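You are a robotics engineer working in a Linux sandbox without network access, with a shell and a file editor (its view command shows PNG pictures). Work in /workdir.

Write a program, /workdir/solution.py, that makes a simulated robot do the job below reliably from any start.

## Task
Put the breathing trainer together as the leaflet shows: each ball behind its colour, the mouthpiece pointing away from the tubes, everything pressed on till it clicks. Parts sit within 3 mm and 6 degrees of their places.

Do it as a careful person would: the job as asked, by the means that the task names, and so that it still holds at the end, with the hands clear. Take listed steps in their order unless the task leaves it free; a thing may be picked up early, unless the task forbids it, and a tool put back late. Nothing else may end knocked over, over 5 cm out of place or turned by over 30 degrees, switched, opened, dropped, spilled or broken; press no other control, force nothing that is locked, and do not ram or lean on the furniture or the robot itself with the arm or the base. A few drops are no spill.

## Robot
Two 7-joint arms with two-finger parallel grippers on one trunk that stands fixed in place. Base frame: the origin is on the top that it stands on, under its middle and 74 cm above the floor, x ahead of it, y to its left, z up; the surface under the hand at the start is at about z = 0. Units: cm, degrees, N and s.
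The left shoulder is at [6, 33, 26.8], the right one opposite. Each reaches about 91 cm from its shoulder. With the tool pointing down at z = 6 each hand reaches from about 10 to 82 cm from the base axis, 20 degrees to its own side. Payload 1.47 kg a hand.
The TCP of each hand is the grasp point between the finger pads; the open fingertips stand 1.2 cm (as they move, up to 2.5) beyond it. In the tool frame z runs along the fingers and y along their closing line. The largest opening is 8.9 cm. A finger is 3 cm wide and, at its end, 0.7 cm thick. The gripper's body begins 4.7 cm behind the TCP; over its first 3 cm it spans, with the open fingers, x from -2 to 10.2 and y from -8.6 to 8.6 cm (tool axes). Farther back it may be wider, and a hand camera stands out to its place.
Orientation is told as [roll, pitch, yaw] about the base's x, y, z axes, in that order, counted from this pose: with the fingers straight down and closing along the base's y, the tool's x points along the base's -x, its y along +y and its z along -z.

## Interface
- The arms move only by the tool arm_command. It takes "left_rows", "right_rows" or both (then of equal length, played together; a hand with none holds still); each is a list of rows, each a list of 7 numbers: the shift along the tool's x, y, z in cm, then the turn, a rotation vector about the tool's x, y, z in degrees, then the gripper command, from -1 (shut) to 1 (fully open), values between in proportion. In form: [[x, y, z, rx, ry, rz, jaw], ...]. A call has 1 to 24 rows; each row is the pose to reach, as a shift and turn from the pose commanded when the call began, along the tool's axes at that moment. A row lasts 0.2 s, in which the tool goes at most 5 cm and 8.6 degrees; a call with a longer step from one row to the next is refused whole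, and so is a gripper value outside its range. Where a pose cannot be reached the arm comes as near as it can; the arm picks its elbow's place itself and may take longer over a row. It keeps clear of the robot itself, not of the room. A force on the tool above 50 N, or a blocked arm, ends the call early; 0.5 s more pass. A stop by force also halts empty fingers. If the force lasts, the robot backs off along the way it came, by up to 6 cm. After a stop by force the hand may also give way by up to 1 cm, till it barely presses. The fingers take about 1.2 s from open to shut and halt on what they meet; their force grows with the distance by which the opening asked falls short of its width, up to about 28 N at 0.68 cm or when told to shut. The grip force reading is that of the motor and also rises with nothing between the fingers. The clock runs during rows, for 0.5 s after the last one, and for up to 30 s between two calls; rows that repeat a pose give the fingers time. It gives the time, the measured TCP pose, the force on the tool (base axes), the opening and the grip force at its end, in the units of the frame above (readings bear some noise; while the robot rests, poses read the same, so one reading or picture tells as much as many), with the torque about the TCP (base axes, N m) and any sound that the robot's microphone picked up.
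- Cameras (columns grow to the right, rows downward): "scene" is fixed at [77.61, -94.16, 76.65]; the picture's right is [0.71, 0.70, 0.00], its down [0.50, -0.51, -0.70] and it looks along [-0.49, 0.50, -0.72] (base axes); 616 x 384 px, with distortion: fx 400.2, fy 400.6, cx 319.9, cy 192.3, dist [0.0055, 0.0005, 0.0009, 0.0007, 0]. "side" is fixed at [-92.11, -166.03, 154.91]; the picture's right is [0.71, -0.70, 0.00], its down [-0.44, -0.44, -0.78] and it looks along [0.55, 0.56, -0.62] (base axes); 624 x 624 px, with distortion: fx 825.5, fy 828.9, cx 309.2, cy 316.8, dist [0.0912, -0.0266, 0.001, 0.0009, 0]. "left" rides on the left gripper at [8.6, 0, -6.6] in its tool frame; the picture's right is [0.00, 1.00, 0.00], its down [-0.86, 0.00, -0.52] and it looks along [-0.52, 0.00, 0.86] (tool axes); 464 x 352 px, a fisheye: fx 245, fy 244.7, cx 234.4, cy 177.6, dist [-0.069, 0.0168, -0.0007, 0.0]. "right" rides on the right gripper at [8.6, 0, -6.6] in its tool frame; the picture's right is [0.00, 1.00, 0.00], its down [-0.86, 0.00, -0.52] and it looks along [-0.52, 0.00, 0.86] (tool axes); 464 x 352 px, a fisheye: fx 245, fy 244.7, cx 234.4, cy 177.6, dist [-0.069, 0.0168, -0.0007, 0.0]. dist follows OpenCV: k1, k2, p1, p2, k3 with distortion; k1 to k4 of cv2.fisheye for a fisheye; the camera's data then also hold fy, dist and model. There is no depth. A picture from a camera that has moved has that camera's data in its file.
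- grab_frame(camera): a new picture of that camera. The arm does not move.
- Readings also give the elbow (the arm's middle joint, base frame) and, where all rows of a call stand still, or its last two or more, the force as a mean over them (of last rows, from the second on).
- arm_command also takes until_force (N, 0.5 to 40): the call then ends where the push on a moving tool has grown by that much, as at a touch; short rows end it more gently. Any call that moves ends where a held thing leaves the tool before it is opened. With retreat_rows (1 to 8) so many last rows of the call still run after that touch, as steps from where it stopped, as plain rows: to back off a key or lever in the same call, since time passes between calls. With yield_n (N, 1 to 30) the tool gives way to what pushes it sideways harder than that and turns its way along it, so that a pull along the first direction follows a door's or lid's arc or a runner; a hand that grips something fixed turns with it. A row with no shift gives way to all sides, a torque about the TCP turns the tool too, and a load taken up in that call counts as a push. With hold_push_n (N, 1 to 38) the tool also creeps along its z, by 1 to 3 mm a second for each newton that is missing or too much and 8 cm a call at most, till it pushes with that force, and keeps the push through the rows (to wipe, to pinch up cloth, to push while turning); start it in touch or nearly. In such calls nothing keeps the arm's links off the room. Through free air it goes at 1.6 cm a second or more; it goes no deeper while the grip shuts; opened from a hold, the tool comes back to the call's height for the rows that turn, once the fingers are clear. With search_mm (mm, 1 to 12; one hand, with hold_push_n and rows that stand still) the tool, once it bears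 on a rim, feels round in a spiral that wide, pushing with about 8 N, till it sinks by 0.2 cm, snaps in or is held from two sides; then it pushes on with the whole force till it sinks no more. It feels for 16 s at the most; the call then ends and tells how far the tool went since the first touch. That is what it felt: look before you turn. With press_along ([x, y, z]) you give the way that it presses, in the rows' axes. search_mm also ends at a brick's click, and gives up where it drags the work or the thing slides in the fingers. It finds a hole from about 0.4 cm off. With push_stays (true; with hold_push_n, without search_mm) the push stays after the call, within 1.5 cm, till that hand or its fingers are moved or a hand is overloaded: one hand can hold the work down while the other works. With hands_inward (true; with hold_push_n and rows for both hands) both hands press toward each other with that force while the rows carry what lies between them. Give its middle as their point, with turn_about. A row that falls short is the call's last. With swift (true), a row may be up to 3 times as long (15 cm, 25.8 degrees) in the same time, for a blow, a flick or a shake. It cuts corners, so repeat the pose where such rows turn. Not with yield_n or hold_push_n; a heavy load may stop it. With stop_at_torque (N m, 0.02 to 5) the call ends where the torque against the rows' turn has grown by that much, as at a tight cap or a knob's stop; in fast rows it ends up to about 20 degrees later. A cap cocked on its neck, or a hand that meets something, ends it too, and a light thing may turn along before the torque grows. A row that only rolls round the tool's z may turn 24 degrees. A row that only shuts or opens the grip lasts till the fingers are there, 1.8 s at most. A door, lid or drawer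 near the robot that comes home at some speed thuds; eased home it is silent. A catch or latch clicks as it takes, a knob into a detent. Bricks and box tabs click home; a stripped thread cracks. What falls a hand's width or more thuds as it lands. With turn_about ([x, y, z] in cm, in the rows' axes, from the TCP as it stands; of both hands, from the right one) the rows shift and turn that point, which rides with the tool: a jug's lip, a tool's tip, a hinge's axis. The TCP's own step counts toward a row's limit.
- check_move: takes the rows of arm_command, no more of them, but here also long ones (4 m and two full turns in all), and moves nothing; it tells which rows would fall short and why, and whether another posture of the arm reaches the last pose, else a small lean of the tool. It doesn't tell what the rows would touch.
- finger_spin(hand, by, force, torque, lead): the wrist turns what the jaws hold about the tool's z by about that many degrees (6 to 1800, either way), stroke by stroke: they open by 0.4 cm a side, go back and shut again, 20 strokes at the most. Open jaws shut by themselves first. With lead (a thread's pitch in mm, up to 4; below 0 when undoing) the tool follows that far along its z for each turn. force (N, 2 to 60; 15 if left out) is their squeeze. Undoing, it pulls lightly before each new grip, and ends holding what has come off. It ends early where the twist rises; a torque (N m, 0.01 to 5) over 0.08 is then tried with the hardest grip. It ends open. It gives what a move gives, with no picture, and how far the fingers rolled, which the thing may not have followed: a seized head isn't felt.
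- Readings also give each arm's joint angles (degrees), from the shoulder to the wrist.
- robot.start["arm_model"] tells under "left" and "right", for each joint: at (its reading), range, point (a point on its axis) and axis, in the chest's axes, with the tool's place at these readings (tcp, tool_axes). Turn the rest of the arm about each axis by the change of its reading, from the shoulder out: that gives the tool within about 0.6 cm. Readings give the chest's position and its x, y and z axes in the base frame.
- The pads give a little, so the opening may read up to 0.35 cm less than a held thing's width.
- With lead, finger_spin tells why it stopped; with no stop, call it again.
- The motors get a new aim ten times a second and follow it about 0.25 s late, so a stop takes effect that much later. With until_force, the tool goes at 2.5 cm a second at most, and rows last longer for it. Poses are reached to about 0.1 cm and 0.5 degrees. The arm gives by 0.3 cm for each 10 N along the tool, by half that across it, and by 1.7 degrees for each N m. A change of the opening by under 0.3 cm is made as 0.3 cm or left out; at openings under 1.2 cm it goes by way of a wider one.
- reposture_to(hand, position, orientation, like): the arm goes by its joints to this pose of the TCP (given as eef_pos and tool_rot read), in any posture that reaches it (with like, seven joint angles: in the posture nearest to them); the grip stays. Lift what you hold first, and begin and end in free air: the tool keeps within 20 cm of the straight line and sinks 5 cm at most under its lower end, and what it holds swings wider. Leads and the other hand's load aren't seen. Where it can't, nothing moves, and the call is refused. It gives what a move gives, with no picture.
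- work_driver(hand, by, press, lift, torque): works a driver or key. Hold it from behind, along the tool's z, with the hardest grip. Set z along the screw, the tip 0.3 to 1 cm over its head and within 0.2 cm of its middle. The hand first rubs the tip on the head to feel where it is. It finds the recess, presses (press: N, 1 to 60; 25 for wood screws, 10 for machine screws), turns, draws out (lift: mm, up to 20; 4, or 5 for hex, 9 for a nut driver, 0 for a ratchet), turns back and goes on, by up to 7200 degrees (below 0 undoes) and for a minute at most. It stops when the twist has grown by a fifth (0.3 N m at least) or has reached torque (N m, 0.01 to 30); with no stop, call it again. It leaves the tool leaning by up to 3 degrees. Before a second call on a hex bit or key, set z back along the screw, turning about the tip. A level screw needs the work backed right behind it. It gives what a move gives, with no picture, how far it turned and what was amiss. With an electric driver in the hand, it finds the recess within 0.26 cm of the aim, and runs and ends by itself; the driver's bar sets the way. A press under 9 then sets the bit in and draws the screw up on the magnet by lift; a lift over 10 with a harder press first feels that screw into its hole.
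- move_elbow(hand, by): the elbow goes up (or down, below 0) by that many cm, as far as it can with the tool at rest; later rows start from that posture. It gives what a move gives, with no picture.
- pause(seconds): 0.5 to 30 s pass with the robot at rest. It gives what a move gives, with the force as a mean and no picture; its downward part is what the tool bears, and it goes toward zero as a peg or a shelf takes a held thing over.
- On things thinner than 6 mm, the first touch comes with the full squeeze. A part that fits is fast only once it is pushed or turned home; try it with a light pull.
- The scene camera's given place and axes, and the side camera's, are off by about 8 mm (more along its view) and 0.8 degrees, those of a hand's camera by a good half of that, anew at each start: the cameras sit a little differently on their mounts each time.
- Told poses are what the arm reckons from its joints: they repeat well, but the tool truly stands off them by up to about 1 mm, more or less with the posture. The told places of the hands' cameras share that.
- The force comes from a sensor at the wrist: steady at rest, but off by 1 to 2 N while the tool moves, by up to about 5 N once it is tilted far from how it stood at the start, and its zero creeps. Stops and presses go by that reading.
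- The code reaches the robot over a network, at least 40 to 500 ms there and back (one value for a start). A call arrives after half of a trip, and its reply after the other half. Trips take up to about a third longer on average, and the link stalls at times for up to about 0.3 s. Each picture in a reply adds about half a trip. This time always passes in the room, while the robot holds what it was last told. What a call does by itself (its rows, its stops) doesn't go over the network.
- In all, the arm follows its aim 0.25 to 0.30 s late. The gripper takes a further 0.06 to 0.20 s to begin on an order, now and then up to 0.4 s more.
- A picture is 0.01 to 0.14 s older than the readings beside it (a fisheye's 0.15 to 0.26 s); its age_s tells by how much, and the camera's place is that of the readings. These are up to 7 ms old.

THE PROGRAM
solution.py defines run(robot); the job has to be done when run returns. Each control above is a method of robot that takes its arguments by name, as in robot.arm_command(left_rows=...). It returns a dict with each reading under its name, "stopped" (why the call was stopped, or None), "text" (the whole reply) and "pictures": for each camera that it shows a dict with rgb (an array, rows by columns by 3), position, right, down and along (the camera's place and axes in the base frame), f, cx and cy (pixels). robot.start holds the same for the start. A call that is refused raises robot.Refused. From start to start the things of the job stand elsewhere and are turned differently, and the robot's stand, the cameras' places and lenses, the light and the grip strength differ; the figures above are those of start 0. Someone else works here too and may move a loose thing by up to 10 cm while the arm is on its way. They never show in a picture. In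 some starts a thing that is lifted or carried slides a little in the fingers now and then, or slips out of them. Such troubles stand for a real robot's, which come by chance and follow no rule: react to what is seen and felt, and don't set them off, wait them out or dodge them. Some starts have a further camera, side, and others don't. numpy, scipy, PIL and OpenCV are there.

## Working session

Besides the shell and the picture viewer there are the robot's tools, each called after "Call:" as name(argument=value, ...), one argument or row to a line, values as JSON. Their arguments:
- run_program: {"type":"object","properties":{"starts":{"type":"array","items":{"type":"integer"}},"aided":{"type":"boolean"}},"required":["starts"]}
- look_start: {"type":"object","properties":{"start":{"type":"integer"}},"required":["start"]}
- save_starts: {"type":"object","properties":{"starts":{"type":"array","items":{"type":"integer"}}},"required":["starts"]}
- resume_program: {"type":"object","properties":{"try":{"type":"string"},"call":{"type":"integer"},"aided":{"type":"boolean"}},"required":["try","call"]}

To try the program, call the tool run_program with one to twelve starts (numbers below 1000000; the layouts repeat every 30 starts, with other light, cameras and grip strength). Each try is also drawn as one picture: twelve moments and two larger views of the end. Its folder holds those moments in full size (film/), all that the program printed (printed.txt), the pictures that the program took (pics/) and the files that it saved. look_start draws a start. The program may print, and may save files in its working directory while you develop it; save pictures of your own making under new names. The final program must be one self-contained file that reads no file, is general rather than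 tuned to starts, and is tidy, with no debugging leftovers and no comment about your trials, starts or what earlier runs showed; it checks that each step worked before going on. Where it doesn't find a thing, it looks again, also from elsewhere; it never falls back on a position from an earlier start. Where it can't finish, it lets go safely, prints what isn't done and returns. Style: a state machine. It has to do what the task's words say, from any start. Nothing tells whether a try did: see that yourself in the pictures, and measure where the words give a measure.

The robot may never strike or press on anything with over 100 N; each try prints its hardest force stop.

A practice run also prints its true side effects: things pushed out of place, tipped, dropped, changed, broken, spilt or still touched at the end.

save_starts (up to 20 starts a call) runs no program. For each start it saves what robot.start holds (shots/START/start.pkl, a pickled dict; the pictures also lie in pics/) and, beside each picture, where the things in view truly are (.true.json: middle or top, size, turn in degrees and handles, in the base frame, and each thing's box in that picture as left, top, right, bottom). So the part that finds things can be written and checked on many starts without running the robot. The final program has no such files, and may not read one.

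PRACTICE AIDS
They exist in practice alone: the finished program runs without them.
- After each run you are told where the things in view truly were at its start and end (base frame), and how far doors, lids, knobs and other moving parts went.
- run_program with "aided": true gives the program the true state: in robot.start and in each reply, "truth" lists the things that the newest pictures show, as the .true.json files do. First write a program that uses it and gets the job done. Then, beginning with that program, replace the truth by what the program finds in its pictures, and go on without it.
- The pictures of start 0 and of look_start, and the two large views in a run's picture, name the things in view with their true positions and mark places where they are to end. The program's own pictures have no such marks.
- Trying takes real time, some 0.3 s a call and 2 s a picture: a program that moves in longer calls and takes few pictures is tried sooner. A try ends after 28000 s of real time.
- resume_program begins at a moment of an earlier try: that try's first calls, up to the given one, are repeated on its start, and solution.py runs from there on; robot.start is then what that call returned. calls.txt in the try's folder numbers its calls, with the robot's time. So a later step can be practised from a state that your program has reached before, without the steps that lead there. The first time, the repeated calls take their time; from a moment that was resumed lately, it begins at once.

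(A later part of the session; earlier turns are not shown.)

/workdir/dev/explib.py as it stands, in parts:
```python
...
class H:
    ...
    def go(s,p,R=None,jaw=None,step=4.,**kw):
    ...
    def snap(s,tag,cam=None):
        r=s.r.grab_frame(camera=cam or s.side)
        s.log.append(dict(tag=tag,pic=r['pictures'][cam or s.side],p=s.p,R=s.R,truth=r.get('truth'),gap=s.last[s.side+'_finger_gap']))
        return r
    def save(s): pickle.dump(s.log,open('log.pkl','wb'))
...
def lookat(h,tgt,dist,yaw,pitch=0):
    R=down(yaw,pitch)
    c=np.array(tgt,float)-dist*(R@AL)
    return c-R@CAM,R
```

View /workdir/pics/leaf.png

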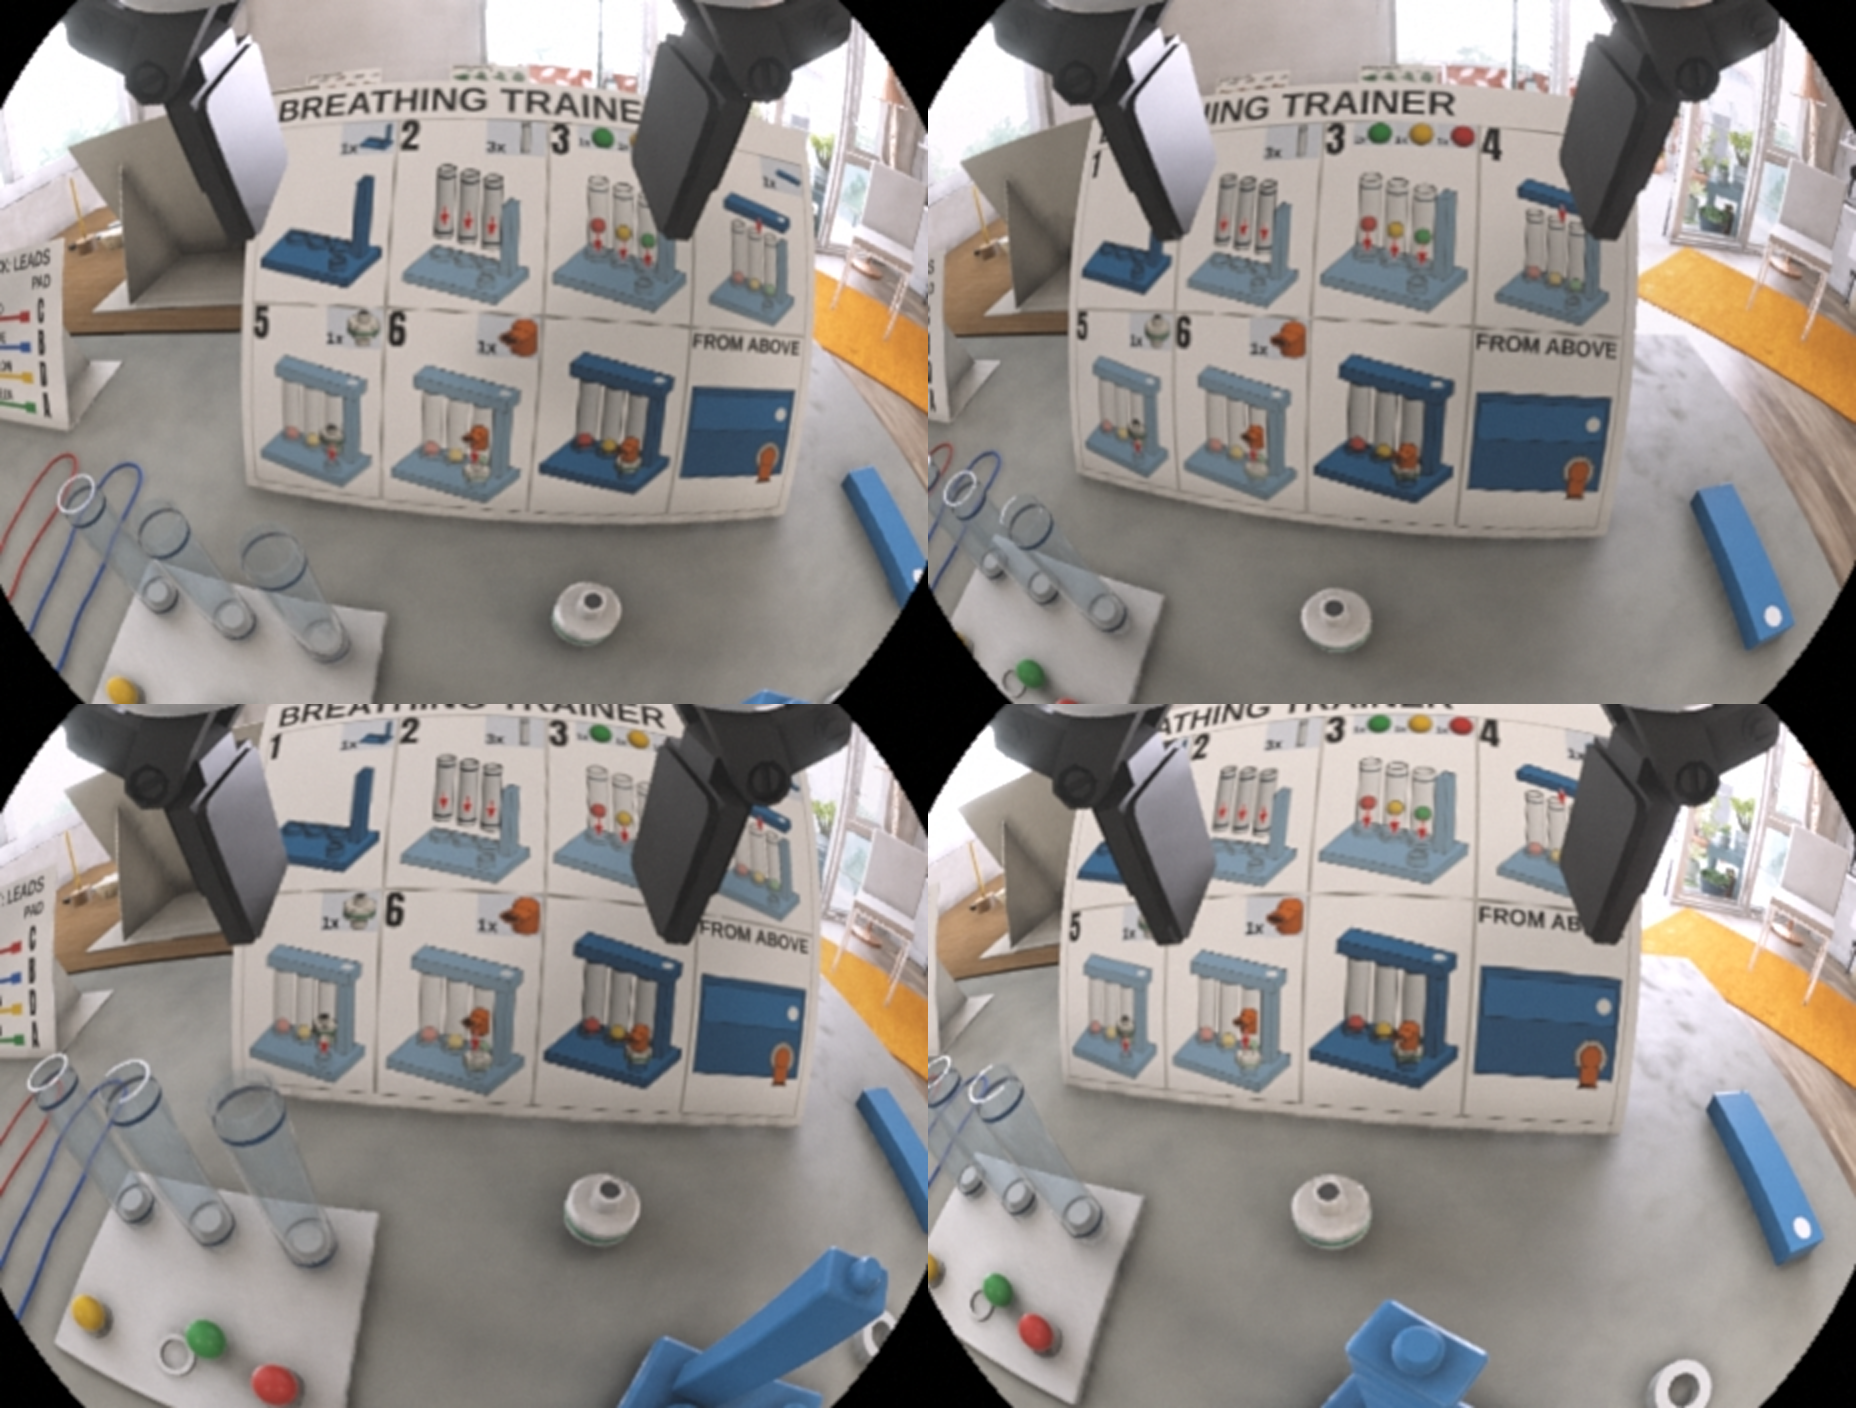

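```bash
cd /workdir; cat dev/explib.py > solution.py; cat >> solution.py <<'E'
def run(robot):
    h=H(robot)
    T={}
    for t in robot.start['truth']: T.setdefault(t['name'],[]).append(t)
    def views(tag,tgt,dist,yaws,pitch=0,zt=22):
        for i,y in enumerate(yaws):
            p,R=lookat(h,tgt,dist,y,pitch)
            if i==0:
                h.go([h.p[0],h.p[1],max(h.p[2],zt)]); h.go([p[0],p[1],max(p[2],zt)],R)
            h.go(p,R); h.snap(tag)
    b=T['trainer base'][0]['centre']
    views('base',[b[0],b[1],2],26,[-90,-45,0,45,90,135])
    views('basetop',[b[0],b[1],2],24,[45,0,-45],pitch=20)
    views('post',[b[0],b[1],12],18,[-90,0,90])
    m=T['mouthpiece'][0]['centre']
    views('mouth',m,13.5,[-135,-90,-45,0,45,90,135])
    m=T['air filter'][0]['centre']
    views('filter',m,15,[-45,0,90])
    m=T['trainer cover'][0]['centre']
    views('cover',m,17,[0,-45,-90])
    m=T['clear tube'][1]['centre']
    views('tube',[m[0],m[1],8],19,[-30,0,45,90])
    h.go([h.p[0],h.p[1],25])
    h.save()
E
```

```text
(no output)
```

Call:
run_program(
  starts=[0,3],
  aided=true,
)

```text
start 0: the program ran to its end; ended at 102 s after 73 calls; force stops 0; side effects: none; picture: runs/005_start0/film.png
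truly, at the start (base frame, cm): trainer base middle [25.7, -48.5, 6.9], turned -41.0 degrees; red ball middle [23.8, -30.8, 1.7], turned 169.0 degrees; yellow ball middle [26.1, -19.0, 1.7], turned 169.0 degrees; green ball middle [26.1, -26.5, 1.7], turned -137.0 degrees; clear tube middle [34.0, -20.6, 6.4], turned 169.0 degrees; clear tube middle [32.8, -26.4, 6.4], turned 169.0 degrees; clear tube middle [31.6, -32.3, 6.4], turned 169.0 degrees; trainer cover middle [45.5, -78.9, 0.9], turned 68.0 degrees; air filter middle [19.5, -65.4, 1.9], turned -168.0 degrees; mouthpiece middle [24.2, -75.7, 1.2], turned -62.0 degrees; red lead middle [38.4, -1.3, 0.2]; blue lead middle [38.4, -10.3, 0.2]; lead chart middle [59.1, 16.0, 8.9], turned -90.0 degrees; filter holder middle [27.0, -64.0, 0.5], turned -90.0 degrees; red plug middle [23.7, -3.6, 0.6], turned -90.0 degrees; red plug middle [23.7, 1.0, 0.6], turned -90.0 degrees
truly, at the end (base frame, cm): trainer base middle [25.7, -48.6, 6.9], turned -41.0 degrees; red ball middle [23.8, -30.8, 1.7], turned 169.0 degrees; yellow ball middle [26.1, -19.0, 1.7], turned 169.0 degrees; green ball middle [26.1, -26.5, 1.7], turned -137.0 degrees; clear tube middle [34.0, -20.6, 6.4], turned 169.0 degrees; clear tube middle [32.8, -26.4, 6.4], turned 169.0 degrees; clear tube middle [31.6, -32.3, 6.4], turned 169.0 degrees; trainer cover middle [45.5, -78.9, 0.9], turned 68.0 degrees; air filter middle [19.5, -65.4, 1.9], turned -168.0 degrees; mouthpiece middle [24.2, -75.7, 1.2], turned -62.0 degrees; peg drainer middle [28.9, -25.7, 1.0], turned -101.0 degrees; blue plug middle [23.7, -12.6, 0.6], turned -90.0 degrees; blue lead middle [38.4, -10.3, 0.2]; red lead middle [38.4, -1.3, 0.2]; blue plug middle [23.7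, -8.0, 0.6], turned -90.0 degrees; leaflet middle [55.4, -45.8, 13.3], turned -99.0 degrees
5] None [-136.9, 94.0, 98.0, 120.1, -89.2, 99.0, -175.4] [] t 62.6
go [ 23.05 -74.55   6.16] -> [25.51, -76.18, 6.12] [0.3, 0.2, -21.5] None [-136.9, 94.0, 98.0, 120.1, -89.2, 99.0, -175.4] [] t 64.3
go [ 25.51 -76.18  22.  ] -> [25.47, -76.18, 22.01] [0.3, 0.1, -21.5] None [-131.4, 83.0, 115.1, 109.8, -73.7, 110.8, -175.5] [] t 66.6
go [ 20.1 -66.   22. ] -> [20.09, -65.92, 21.97] [-0.3, -0.4, -45.3] None [-148.6, 86.5, 122.4, 132.5, -64.8, 110.6, -145.2] [] t 68.1
go [ 20.1  -66.     8.14] -> [20.14, -65.99, 8.21] [-0.1, 0.3, -44.7] None [-154.6, 96.0, 102.3, 142.8, -83.7, 102.5, -147.0] [] t 69.8
go [ 20.34 -65.4    8.14] -> [20.23, -65.53, 8.04] [0.6, 0.1, -15.5] None [-149.9, 115.0, 107.4, 143.3, -91.6, 120.1, -175.3] [] t 72.3
go [ 19.5  -64.56   8.14] -> [20.22, -65.52, 8.04] [0.6, 0.2, -15.6] None [-149.8, 114.9, 107.4, 143.2, -91.6, 120.1, -175.2] [] t 73.9
go [ 20.22 -65.52  22.  ] -> [20.17, -65.43, 22.01] [0.5, 0.1, -15.6] None [-141.0, 96.8, 126.6, 131.3, -68.6, 121.5, -170.1] [] t 76.2
go [ 45.31 -78.9   22.  ] -> [31.92, -71.75, 21.91] [0.6, -0.1, -8.3] None [-108.5, 105.0, 132.5, 110.5, -90.3, 134.5, -175.5] [] t 78.2
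go [ 45.31 -78.9    8.85] -> [31.92, -71.77, 21.86] [0.5, 0.1, -8.3] None [-109.3, 104.1, 131.5, 110.5, -89.6, 133.5, -175.4] [] t 79.3
go [ 45.37 -78.77   8.85] -> [45.3, -78.76, 8.86] [0.0, 0.3, -45.2] None [-96.6, 99.3, 109.7, 87.3, -100.6, 109.2, -147.4] [] t 81.7
go [ 45.5  -78.71   8.85] -> [45.59, -78.69, 8.82] [0.1, -0.2, -89.9] None [-96.1, 100.6, 111.0, 87.7, -102.3, 110.0, -102.7] [] t 84.3
go [ 45.59 -78.69  22.  ] -> [45.53, -78.68, 21.97] [0.1, -0.1, -89.9] None [-90.3, 87.3, 118.8, 77.1, -94.1, 118.4, -103.7] [] t 86.6
go [ 31.74 -25.79  22.  ] -> [31.65, -25.75, 21.82] [-0.2, -0.4, -30.0] None [-78.1, 90.1, 130.5, 147.0, -54.8, 111.0, -74.5] [] t 90.4
go [ 31.74 -25.79  17.66] -> [31.73, -25.77, 17.59] [-0.1, 0.2, -29.9] None [-80.5, 94.6, 123.9, 151.8, -61.2, 109.6, -75.1] [] t 91.9
go [ 31.58 -26.4   17.66] -> [31.64, -26.43, 17.68] [0.2, 0.1, 0.0] None [-78.5, 100.0, 125.0, 151.6, -62.6, 114.7, -103.8] [] t 94.1
go [ 31.94 -27.26  17.66] -> [31.9, -27.3, 17.71] [0.0, -0.1, 45.0] None [-79.0, 101.7, 125.4, 151.4, -63.3, 116.6, -149.9] [] t 96.8
go [ 32.8  -27.62  17.66] -> [32.55, -27.4, 17.8] [0.0, 0.2, 78.6] None [-63.5, 117.8, 132.1, 148.3, -68.5, 135.3, -175.6] [] t 99.2
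go [ 32.55 -27.4   25.  ] -> [32.54, -27.41, 24.92] [0.0, 0.4, 78.4] None [-60.9, 103.5, 139.6, 139.2, -57.1, 131.7, -173.7] [] t 101.7

start 3: the program ran to its end; ended at 84 s after 73 calls; force stops 0; side effects: none; picture: runs/005_start3/film.png
truly, at the start (base frame, cm): trainer base middle [22.2, -49.2, 6.9], turned -36.0 degrees; red ball middle [28.9, -31.8, 1.7], turned 176.0 degrees; yellow ball middle [29.7, -19.8, 1.7], turned 176.0 degrees; green ball middle [30.5, -27.9, 1.7], turned 69.0 degrees; clear tube middle [37.7, -20.4, 6.4], turned 176.0 degrees; clear tube middle [37.3, -26.4, 6.4], turned 176.0 degrees; clear tube middle [36.9, -32.3, 6.4], turned 176.0 degrees; trainer cover middle [39.6, -76.0, 0.9], turned -180.0 degrees; air filter middle [38.7, -47.1, 1.9], turned -98.0 degrees; mouthpiece middle [20.6, -76.2, 1.6], turned -82.0 degrees; leaflet middle [56.5, -45.4, 13.3], turned -96.0 degrees; red lead middle [38.4, -1.3, 0.2]; blue lead middle [38.5, -10.3, 0.2]; peg drainer middle [33.3, -26.1, 1.0], turned -94.0 degrees; red plug middle [23.7, -3.6, 0.6], turned -90.0 degrees; blue plug middle [23.7, -8.0, 0.6], turned -90.0 degrees
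truly, at the end (base frame, cm): trainer base middle [22.2, -49.4, 6.9], turned -34.0 degrees; red ball middle [28.9, -31.8, 1.7], turned 176.0 degrees; yellow ball middle [29.7, -19.8, 1.7], turned 176.0 degrees; green ball middle [30.5, -27.9, 1.7], turned 69.0 degrees; clear tube middle [37.7, -20.4, 6.4], turned 176.0 degrees; clear tube middle [37.3, -26.4, 6.4], turned 176.0 degrees; clear tube middle [36.9, -32.3, 6.4], turned 176.0 degrees; trainer cover middle [39.6, -76.0, 0.9], turned -180.0 degrees; air filter middle [38.7, -47.1, 1.9], turned -98.0 degrees; mouthpiece middle [20.6, -76.2, 1.6], turned -82.0 degrees; peg drainer middle [33.3, -26.1, 1.0], turned -94.0 degrees; blue lead middle [38.5, -10.3, 0.2]; leaflet middle [56.5, -45.4, 13.3], turned -96.0 degrees; blue plug middle [23.7, -12.6, 0.6], turned -90.0 degrees; red lead middle [38.4, -1.3, 0.2]; blue plug middle [23.7, -8.0, 0.6], turned -90.0 degrees
6.54] [-0.2, 0.2, -25.6] None [-142.7, 90.4, 96.8, 121.8, -86.9, 96.3, -175.2] [] t 47.6
go [ 21.92 -76.91  22.  ] -> [21.87, -76.86, 21.98] [-0.1, 0.1, -25.6] None [-136.9, 83.1, 115.4, 111.6, -73.5, 110.8, -175.2] [] t 49.5
go [ 39.3 -47.7  22. ] -> [39.23, -47.83, 22.04] [0.0, 0.0, -44.9] None [-115.2, 69.4, 118.2, 132.8, -55.9, 94.9, -110.8] [] t 52.9
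go [ 39.3  -47.7    8.14] -> [39.3, -47.59, 8.15] [0.0, 0.0, -44.9] None [-115.1, 74.0, 97.9, 143.0, -74.2, 81.9, -107.3] [] t 55.2
go [ 39.54 -47.1    8.14] -> [39.6, -47.12, 8.18] [0.1, -0.1, 0.0] None [-113.5, 77.9, 98.4, 142.6, -76.0, 85.3, -150.5] [] t 57.5
go [ 38.7  -46.26   8.14] -> [39.31, -46.83, 8.11] [0.0, -0.3, 28.4] None [-107.1, 110.1, 105.9, 142.7, -90.2, 115.1, -175.6] [] t 59.7
go [ 39.31 -46.83  22.  ] -> [39.28, -46.75, 22.02] [-0.1, -0.2, 28.4] None [-99.3, 93.2, 124.8, 131.2, -68.0, 117.5, -171.9] [] t 61.5
go [ 39.41 -76.    22.  ] -> [39.43, -58.34, 21.99] [0.2, -0.2, 17.1] None [-87.5, 113.1, 139.9, 119.5, -89.3, 143.5, -175.6] [] t 63.1
go [ 39.41 -76.     8.85] -> [39.31, -58.38, 21.88] [0.0, -0.1, 16.7] None [-87.7, 113.2, 139.8, 119.7, -89.4, 143.5, -175.2] [] t 64.1
go [ 39.47 -75.87   8.85] -> [39.41, -75.88, 8.78] [-0.2, 0.2, -45.1] None [-110.1, 98.5, 106.0, 103.4, -94.9, 107.7, -143.6] [] t 66.7
go [ 39.6  -75.81   8.85] -> [39.57, -75.81, 8.81] [-0.1, 0.1, -89.9] None [-109.7, 99.6, 106.8, 103.3, -95.7, 108.6, -98.8] [] t 69.0
go [ 39.57 -75.81  22.  ] -> [39.58, -75.77, 22.02] [-0.1, 0.2, -89.7] None [-103.7, 88.0, 118.0, 93.4, -85.8, 117.9, -99.0] [] t 70.8
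go [ 36.24 -25.79  22.  ] -> [36.36, -25.75, 21.89] [-0.2, -0.1, -30.3] None [-77.1, 84.1, 125.2, 140.2, -58.1, 107.0, -80.0] [] t 74.2
go [ 36.24 -25.79  17.66] -> [36.22, -25.83, 17.72] [0.1, 0.0, -29.8] None [-79.3, 88.2, 119.6, 145.1, -64.0, 104.8, -80.4] [] t 75.4
go [ 36.08 -26.4   17.66] -> [36.16, -26.48, 17.65] [0.4, 0.0, 0.0] None [-77.9, 93.6, 120.6, 145.2, -65.9, 109.6, -109.4] [] t 77.2
go [ 36.44 -27.26  17.66] -> [36.43, -27.19, 17.69] [-0.2, 0.0, 45.2] None [-74.7, 99.4, 122.2, 144.3, -68.5, 116.2, -153.4] [] t 79.5
go [ 37.3  -27.62  17.66] -> [36.52, -28.14, 18.93] [-0.4, 0.1, 68.5] stopped in row 5 (right hand): the arm was blocked (forearm on something outside); the commanded pose is now the measured one [-70.1, 105.7, 127.0, 142.6, -69.5, 124.7, -175.0] [] t 82.2
go [ 36.52 -28.14  25.  ] -> [36.5, -28.13, 25.07] [-0.5, 0.0, 68.5] None [-66.1, 97.3, 134.5, 134.9, -61.1, 125.7, -173.4] [] t 83.7
```

```bash
cd /workdir; grep '^go' runs/005_start3/printed.txt | cut -c1-160 | head -26; cat > dev/mont.py <<'E'
import pickle,numpy as np,cv2,sys
def mont(ims,cols,path,scale=1):
    ims=[cv2.resize(i,None,fx=scale,fy=scale,interpolation=cv2.INTER_CUBIC) for i in ims]
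    h=max(i.shape[0] for i in ims); w=max(i.shape[1] for i in ims)
    rows=(len(ims)+cols-1)//cols
    W=np.zeros((rows*h,cols*w,3),np.uint8)
    for k,i in enumerate(ims):
        if i.ndim==2: i=np.dstack([i]*3)
        W[k//cols*h:k//cols*h+i.shape[0],k%cols*w:k%cols*w+i.shape[1]]=i
    cv2.imwrite(path,W[...,::-1])
E
python3 - <<'E'
import sys; sys.path.insert(0,'dev')
from mont import *
L=pickle.load(open('runs/005_start3/log.pkl','rb'))
mont([e['pic']['rgb'][40:310,80:390] for e in L if e['tag'] in('base','basetop','post')],4,'pics/m.png',1.6)
E
```

```text
go [ 37.45 -41.44  30.72] -> [37.45, -41.44, 30.72] [0.0, 0.0, 0.0] None [-49.4, -34.4, 26.1, 131.4, 14.5, 80.5, 150.1] [] t 0.9
go [ 22.2  -44.36  22.  ] -> [22.21, -44.38, 22.0] [0.0, -0.3, -90.0] None [-111.1, -94.3, 40.4, 156.0, 44.3, 111.8, 175.5] [] t 4.1
go [ 22.2  -44.36  17.66] -> [22.13, -44.32, 17.69] [-0.1, 0.4, -89.9] None [-109.0, -99.5, 47.5, 161.9, 51.3, 111.7, 175.1] [] t 5.2
go [ 18.78 -45.78  17.66] -> [22.15, -44.32, 17.68] [0.0, 0.4, -89.4] None [-108.9, -99.4, 47.6, 161.9, 51.3, 111.6, 174.7] [] t 6.5
go [ 17.36 -49.2   17.66] -> [22.15, -44.32, 17.68] [0.0, 0.4, -89.4] None [-108.9, -99.4, 47.6, 161.9, 51.3, 111.6, 174.7] [] t 7.8
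go [ 18.78 -52.62  17.66] -> [22.15, -44.32, 17.68] [0.0, 0.4, -89.4] None [-108.9, -99.4, 47.6, 161.9, 51.3, 111.6, 174.7] [] t 9.0
go [ 22.2  -54.04  17.66] -> [22.15, -44.32, 17.68] [0.0, 0.4, -89.4] None [-108.9, -99.4, 47.6, 161.9, 51.3, 111.6, 174.7] [] t 10.3
go [ 25.62 -52.62  17.66] -> [22.4, -45.05, 17.68] [-0.1, 0.1, -100.2] None [-123.4, -111.6, 47.1, 159.4, 55.7, 124.7, 175.1] [] t 11.8
go [ 22.4  -45.05  22.  ] -> [22.4, -45.06, 17.78] [-0.1, 0.2, -100.7] None [-123.5, -111.4, 46.9, 159.2, 55.5, 124.7, 175.4] [] t 13.0
go [ 23.04 -48.36  22.  ] -> [22.5, -45.29, 18.18] [-2.2, 1.3, -88.1] None [-122.0, -106.6, 48.4, 157.1, 53.6, 121.4, 164.3] [] t 14.2
go [ 23.04 -48.36  16.41] -> [22.53, -45.47, 18.03] [-3.0, 2.0, -80.3] None [-107.3, -90.0, 49.8, 158.8, 48.3, 104.9, 168.6] [] t 15.8
go [ 23.39 -49.2   16.41] -> [22.53, -45.47, 18.04] [-3.1, 1.9, -80.3] None [-107.3, -90.1, 49.8, 158.8, 48.3, 104.9, 168.6] [] t 17.1
go [ 23.04 -50.04  16.41] -> [22.53, -45.47, 18.04] [-3.1, 1.9, -80.3] None [-107.3, -90.1, 49.8, 158.8, 48.3, 104.9, 168.6] [] t 18.3
go [ 22.53 -45.47  22.  ] -> [22.49, -45.45, 22.03] [-3.0, 1.8, -80.3] None [-112.9, -89.8, 43.8, 153.0, 43.5, 110.0, 165.6] [] t 19.6
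go [ 22.2  -48.49  22.  ] -> [22.2, -48.5, 21.96] [-0.6, 0.2, -90.4] None [-122.6, -91.0, 44.7, 152.4, 47.7, 110.2, 167.8] [] t 20.8
go [ 22.2  -48.49  20.81] -> [22.19, -48.5, 20.83] [0.2, -0.1, -89.8] None [-121.3, -92.0, 45.8, 154.7, 49.6, 109.2, 167.6] [] t 21.7
go [ 21.49 -49.2   20.81] -> [21.51, -49.24, 20.8] [0.1, -0.2, 0.2] None [-85.9, -61.9, 31.2, 159.0, 27.9, 80.3, 104.7] [] t 25.5
go [ 22.2  -49.91  20.81] -> [22.26, -49.93, 20.78] [0.2, 0.0, 90.0] None [-63.5, -51.2, 14.8, 159.1, 12.0, 71.7, 32.1] [] t 29.0
go [ 22.26 -49.93  22.  ] -> [22.24, -49.87, 22.08] [0.2, 0.0, 89.8] None [-63.6, -51.8, 14.3, 157.2, 11.5, 74.1, 32.4] [] t 30.3
go [ 19.45 -77.35  22.  ] -> [19.36, -77.43, 21.97] [-0.1, 0.3, -135.1] None [-47.3, -0.4, -26.0, 118.8, 0.0, 61.8, -118.2] [] t 34.4
go [ 19.45 -77.35   6.56] -> [19.56, -77.43, 6.63] [0.1, -0.2, -135.1] None [-52.0, 14.7, -21.0, 129.3, 8.4, 37.1, -123.9] [] t 36.0
go [ 20.6  -77.82   6.56] -> [20.56, -77.77, 6.53] [0.1, -0.3, -89.7] None [-58.1, 15.1, -14.0, 128.2, 6.0, 37.0, -166.6] [] t 38.3
go [ 21.75 -77.35   6.56] -> [21.76, -77.31, 6.59] [0.1, 0.2, -45.1] None [-133.0, 33.7, 65.2, 125.1, -42.5, 48.2, -175.4] [] t 41.3
go [ 22.22 -76.2    6.56] -> [21.95, -76.91, 6.57] [-0.1, -0.2, -25.7] None [-143.1, 89.3, 96.3, 122.0, -86.2, 94.8, -175.2] [] t 43.0
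go [ 21.75 -75.05   6.56] -> [21.99, -76.86, 6.56] [-0.1, 0.1, -25.6] None [-142.7, 90.5, 96.9, 121.9, -86.9, 96.3, -175.1] [] t 45.1
go [ 20.6  -74.58   6.56] -> [21.92, -76.91, 6.54] [-0.2, 0.2, -25.6] None [-142.7, 90.4, 96.8, 121.8, -86.9, 96.3, -175.2] [] t 46.4
```

View /workdir/pics/m.png

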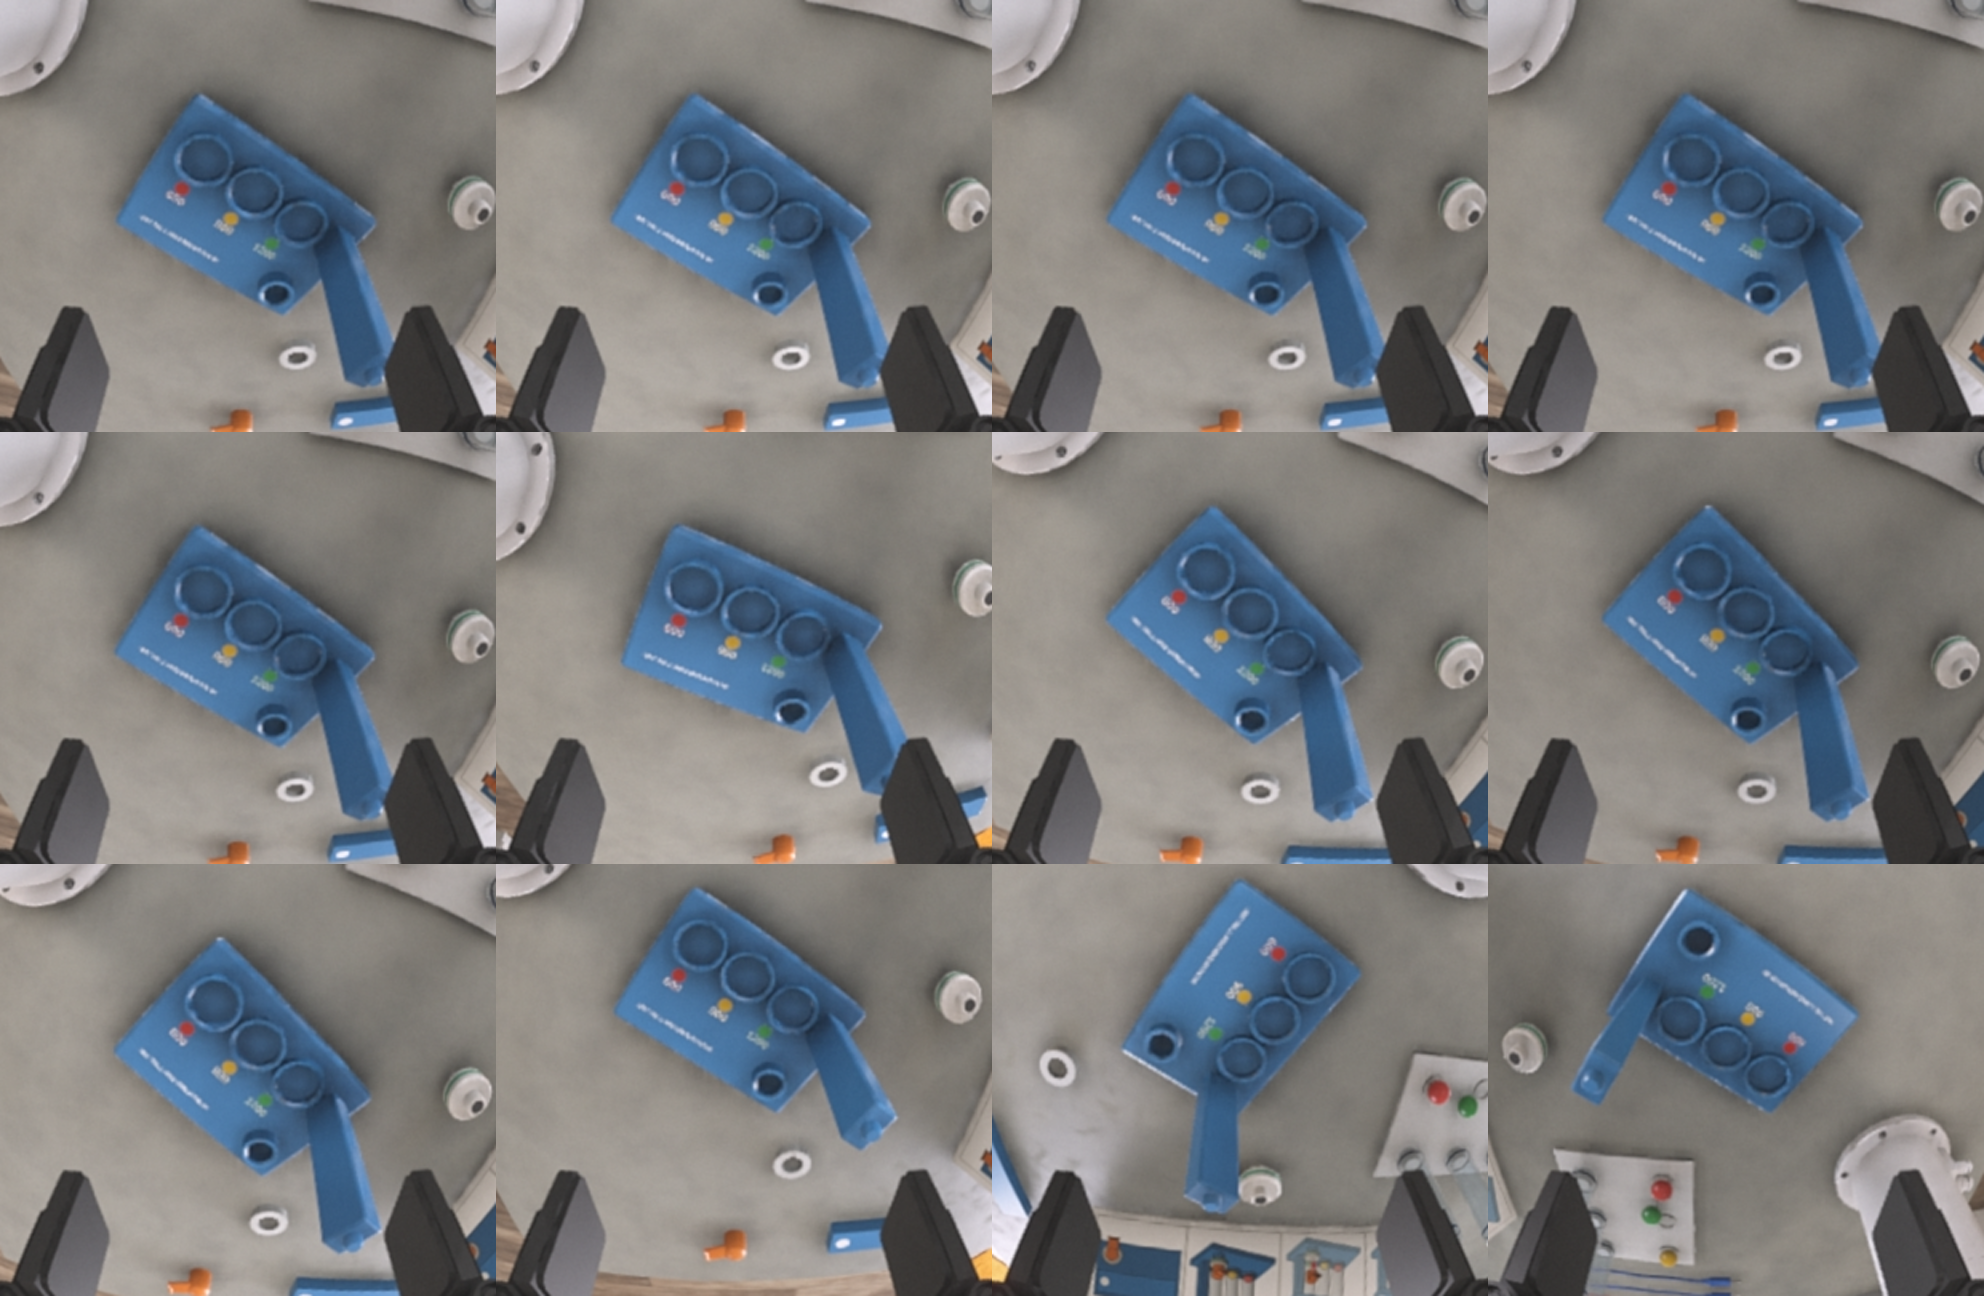

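```bash
cd /workdir; python3 - <<'E'
import sys; sys.path.insert(0,'dev')
from mont import *
ims=[]
for s in (0,3):
    L=pickle.load(open(f'runs/005_start{s}/log.pkl','rb'))
    for e in L:
        if e['tag']=='mouth': print(s,e['p'])
    ims+=[e['pic']['rgb'][110:250,160:310] for e in L if e['tag'] in('mouth',)][:4]
for s in (0,3):
    L=pickle.load(open(f'runs/005_start{s}/log.pkl','rb'))
    ims+=[e['pic']['rgb'][110:250,160:310] for e in L if e['tag'] in('filter',)][:2]
mont(ims,4,'pics/m.png',3.2)
ims=[]
for s in (0,3):
    L=pickle.load(open(f'runs/005_start{s}/log.pkl','rb'))
    ims+=[e['pic']['rgb'][20:320,70:400] for e in L if e['tag'] in('cover',)][1:]
    ims+=[e['pic']['rgb'][20:320,70:400] for e in L if e['tag'] in('tube',)][1:]
mont(ims[:9],3,'pics/m2.png',1.8)
E
```

```text
0 [ 23.06 -76.89   6.07]
0 [ 24.25 -77.32   6.25]
0 [ 25.33 -76.85   6.13]
0 [ 25.58 -76.21   6.14]
0 [ 25.53 -76.19   6.12]
0 [ 25.51 -76.18   6.12]
0 [ 25.51 -76.18   6.12]
3 [ 19.56 -77.43   6.63]
3 [ 20.56 -77.77   6.53]
3 [ 21.76 -77.31   6.59]
3 [ 21.95 -76.91   6.57]
3 [ 21.99 -76.86   6.56]
3 [ 21.92 -76.91   6.54]
3 [ 21.92 -76.91   6.54]
```

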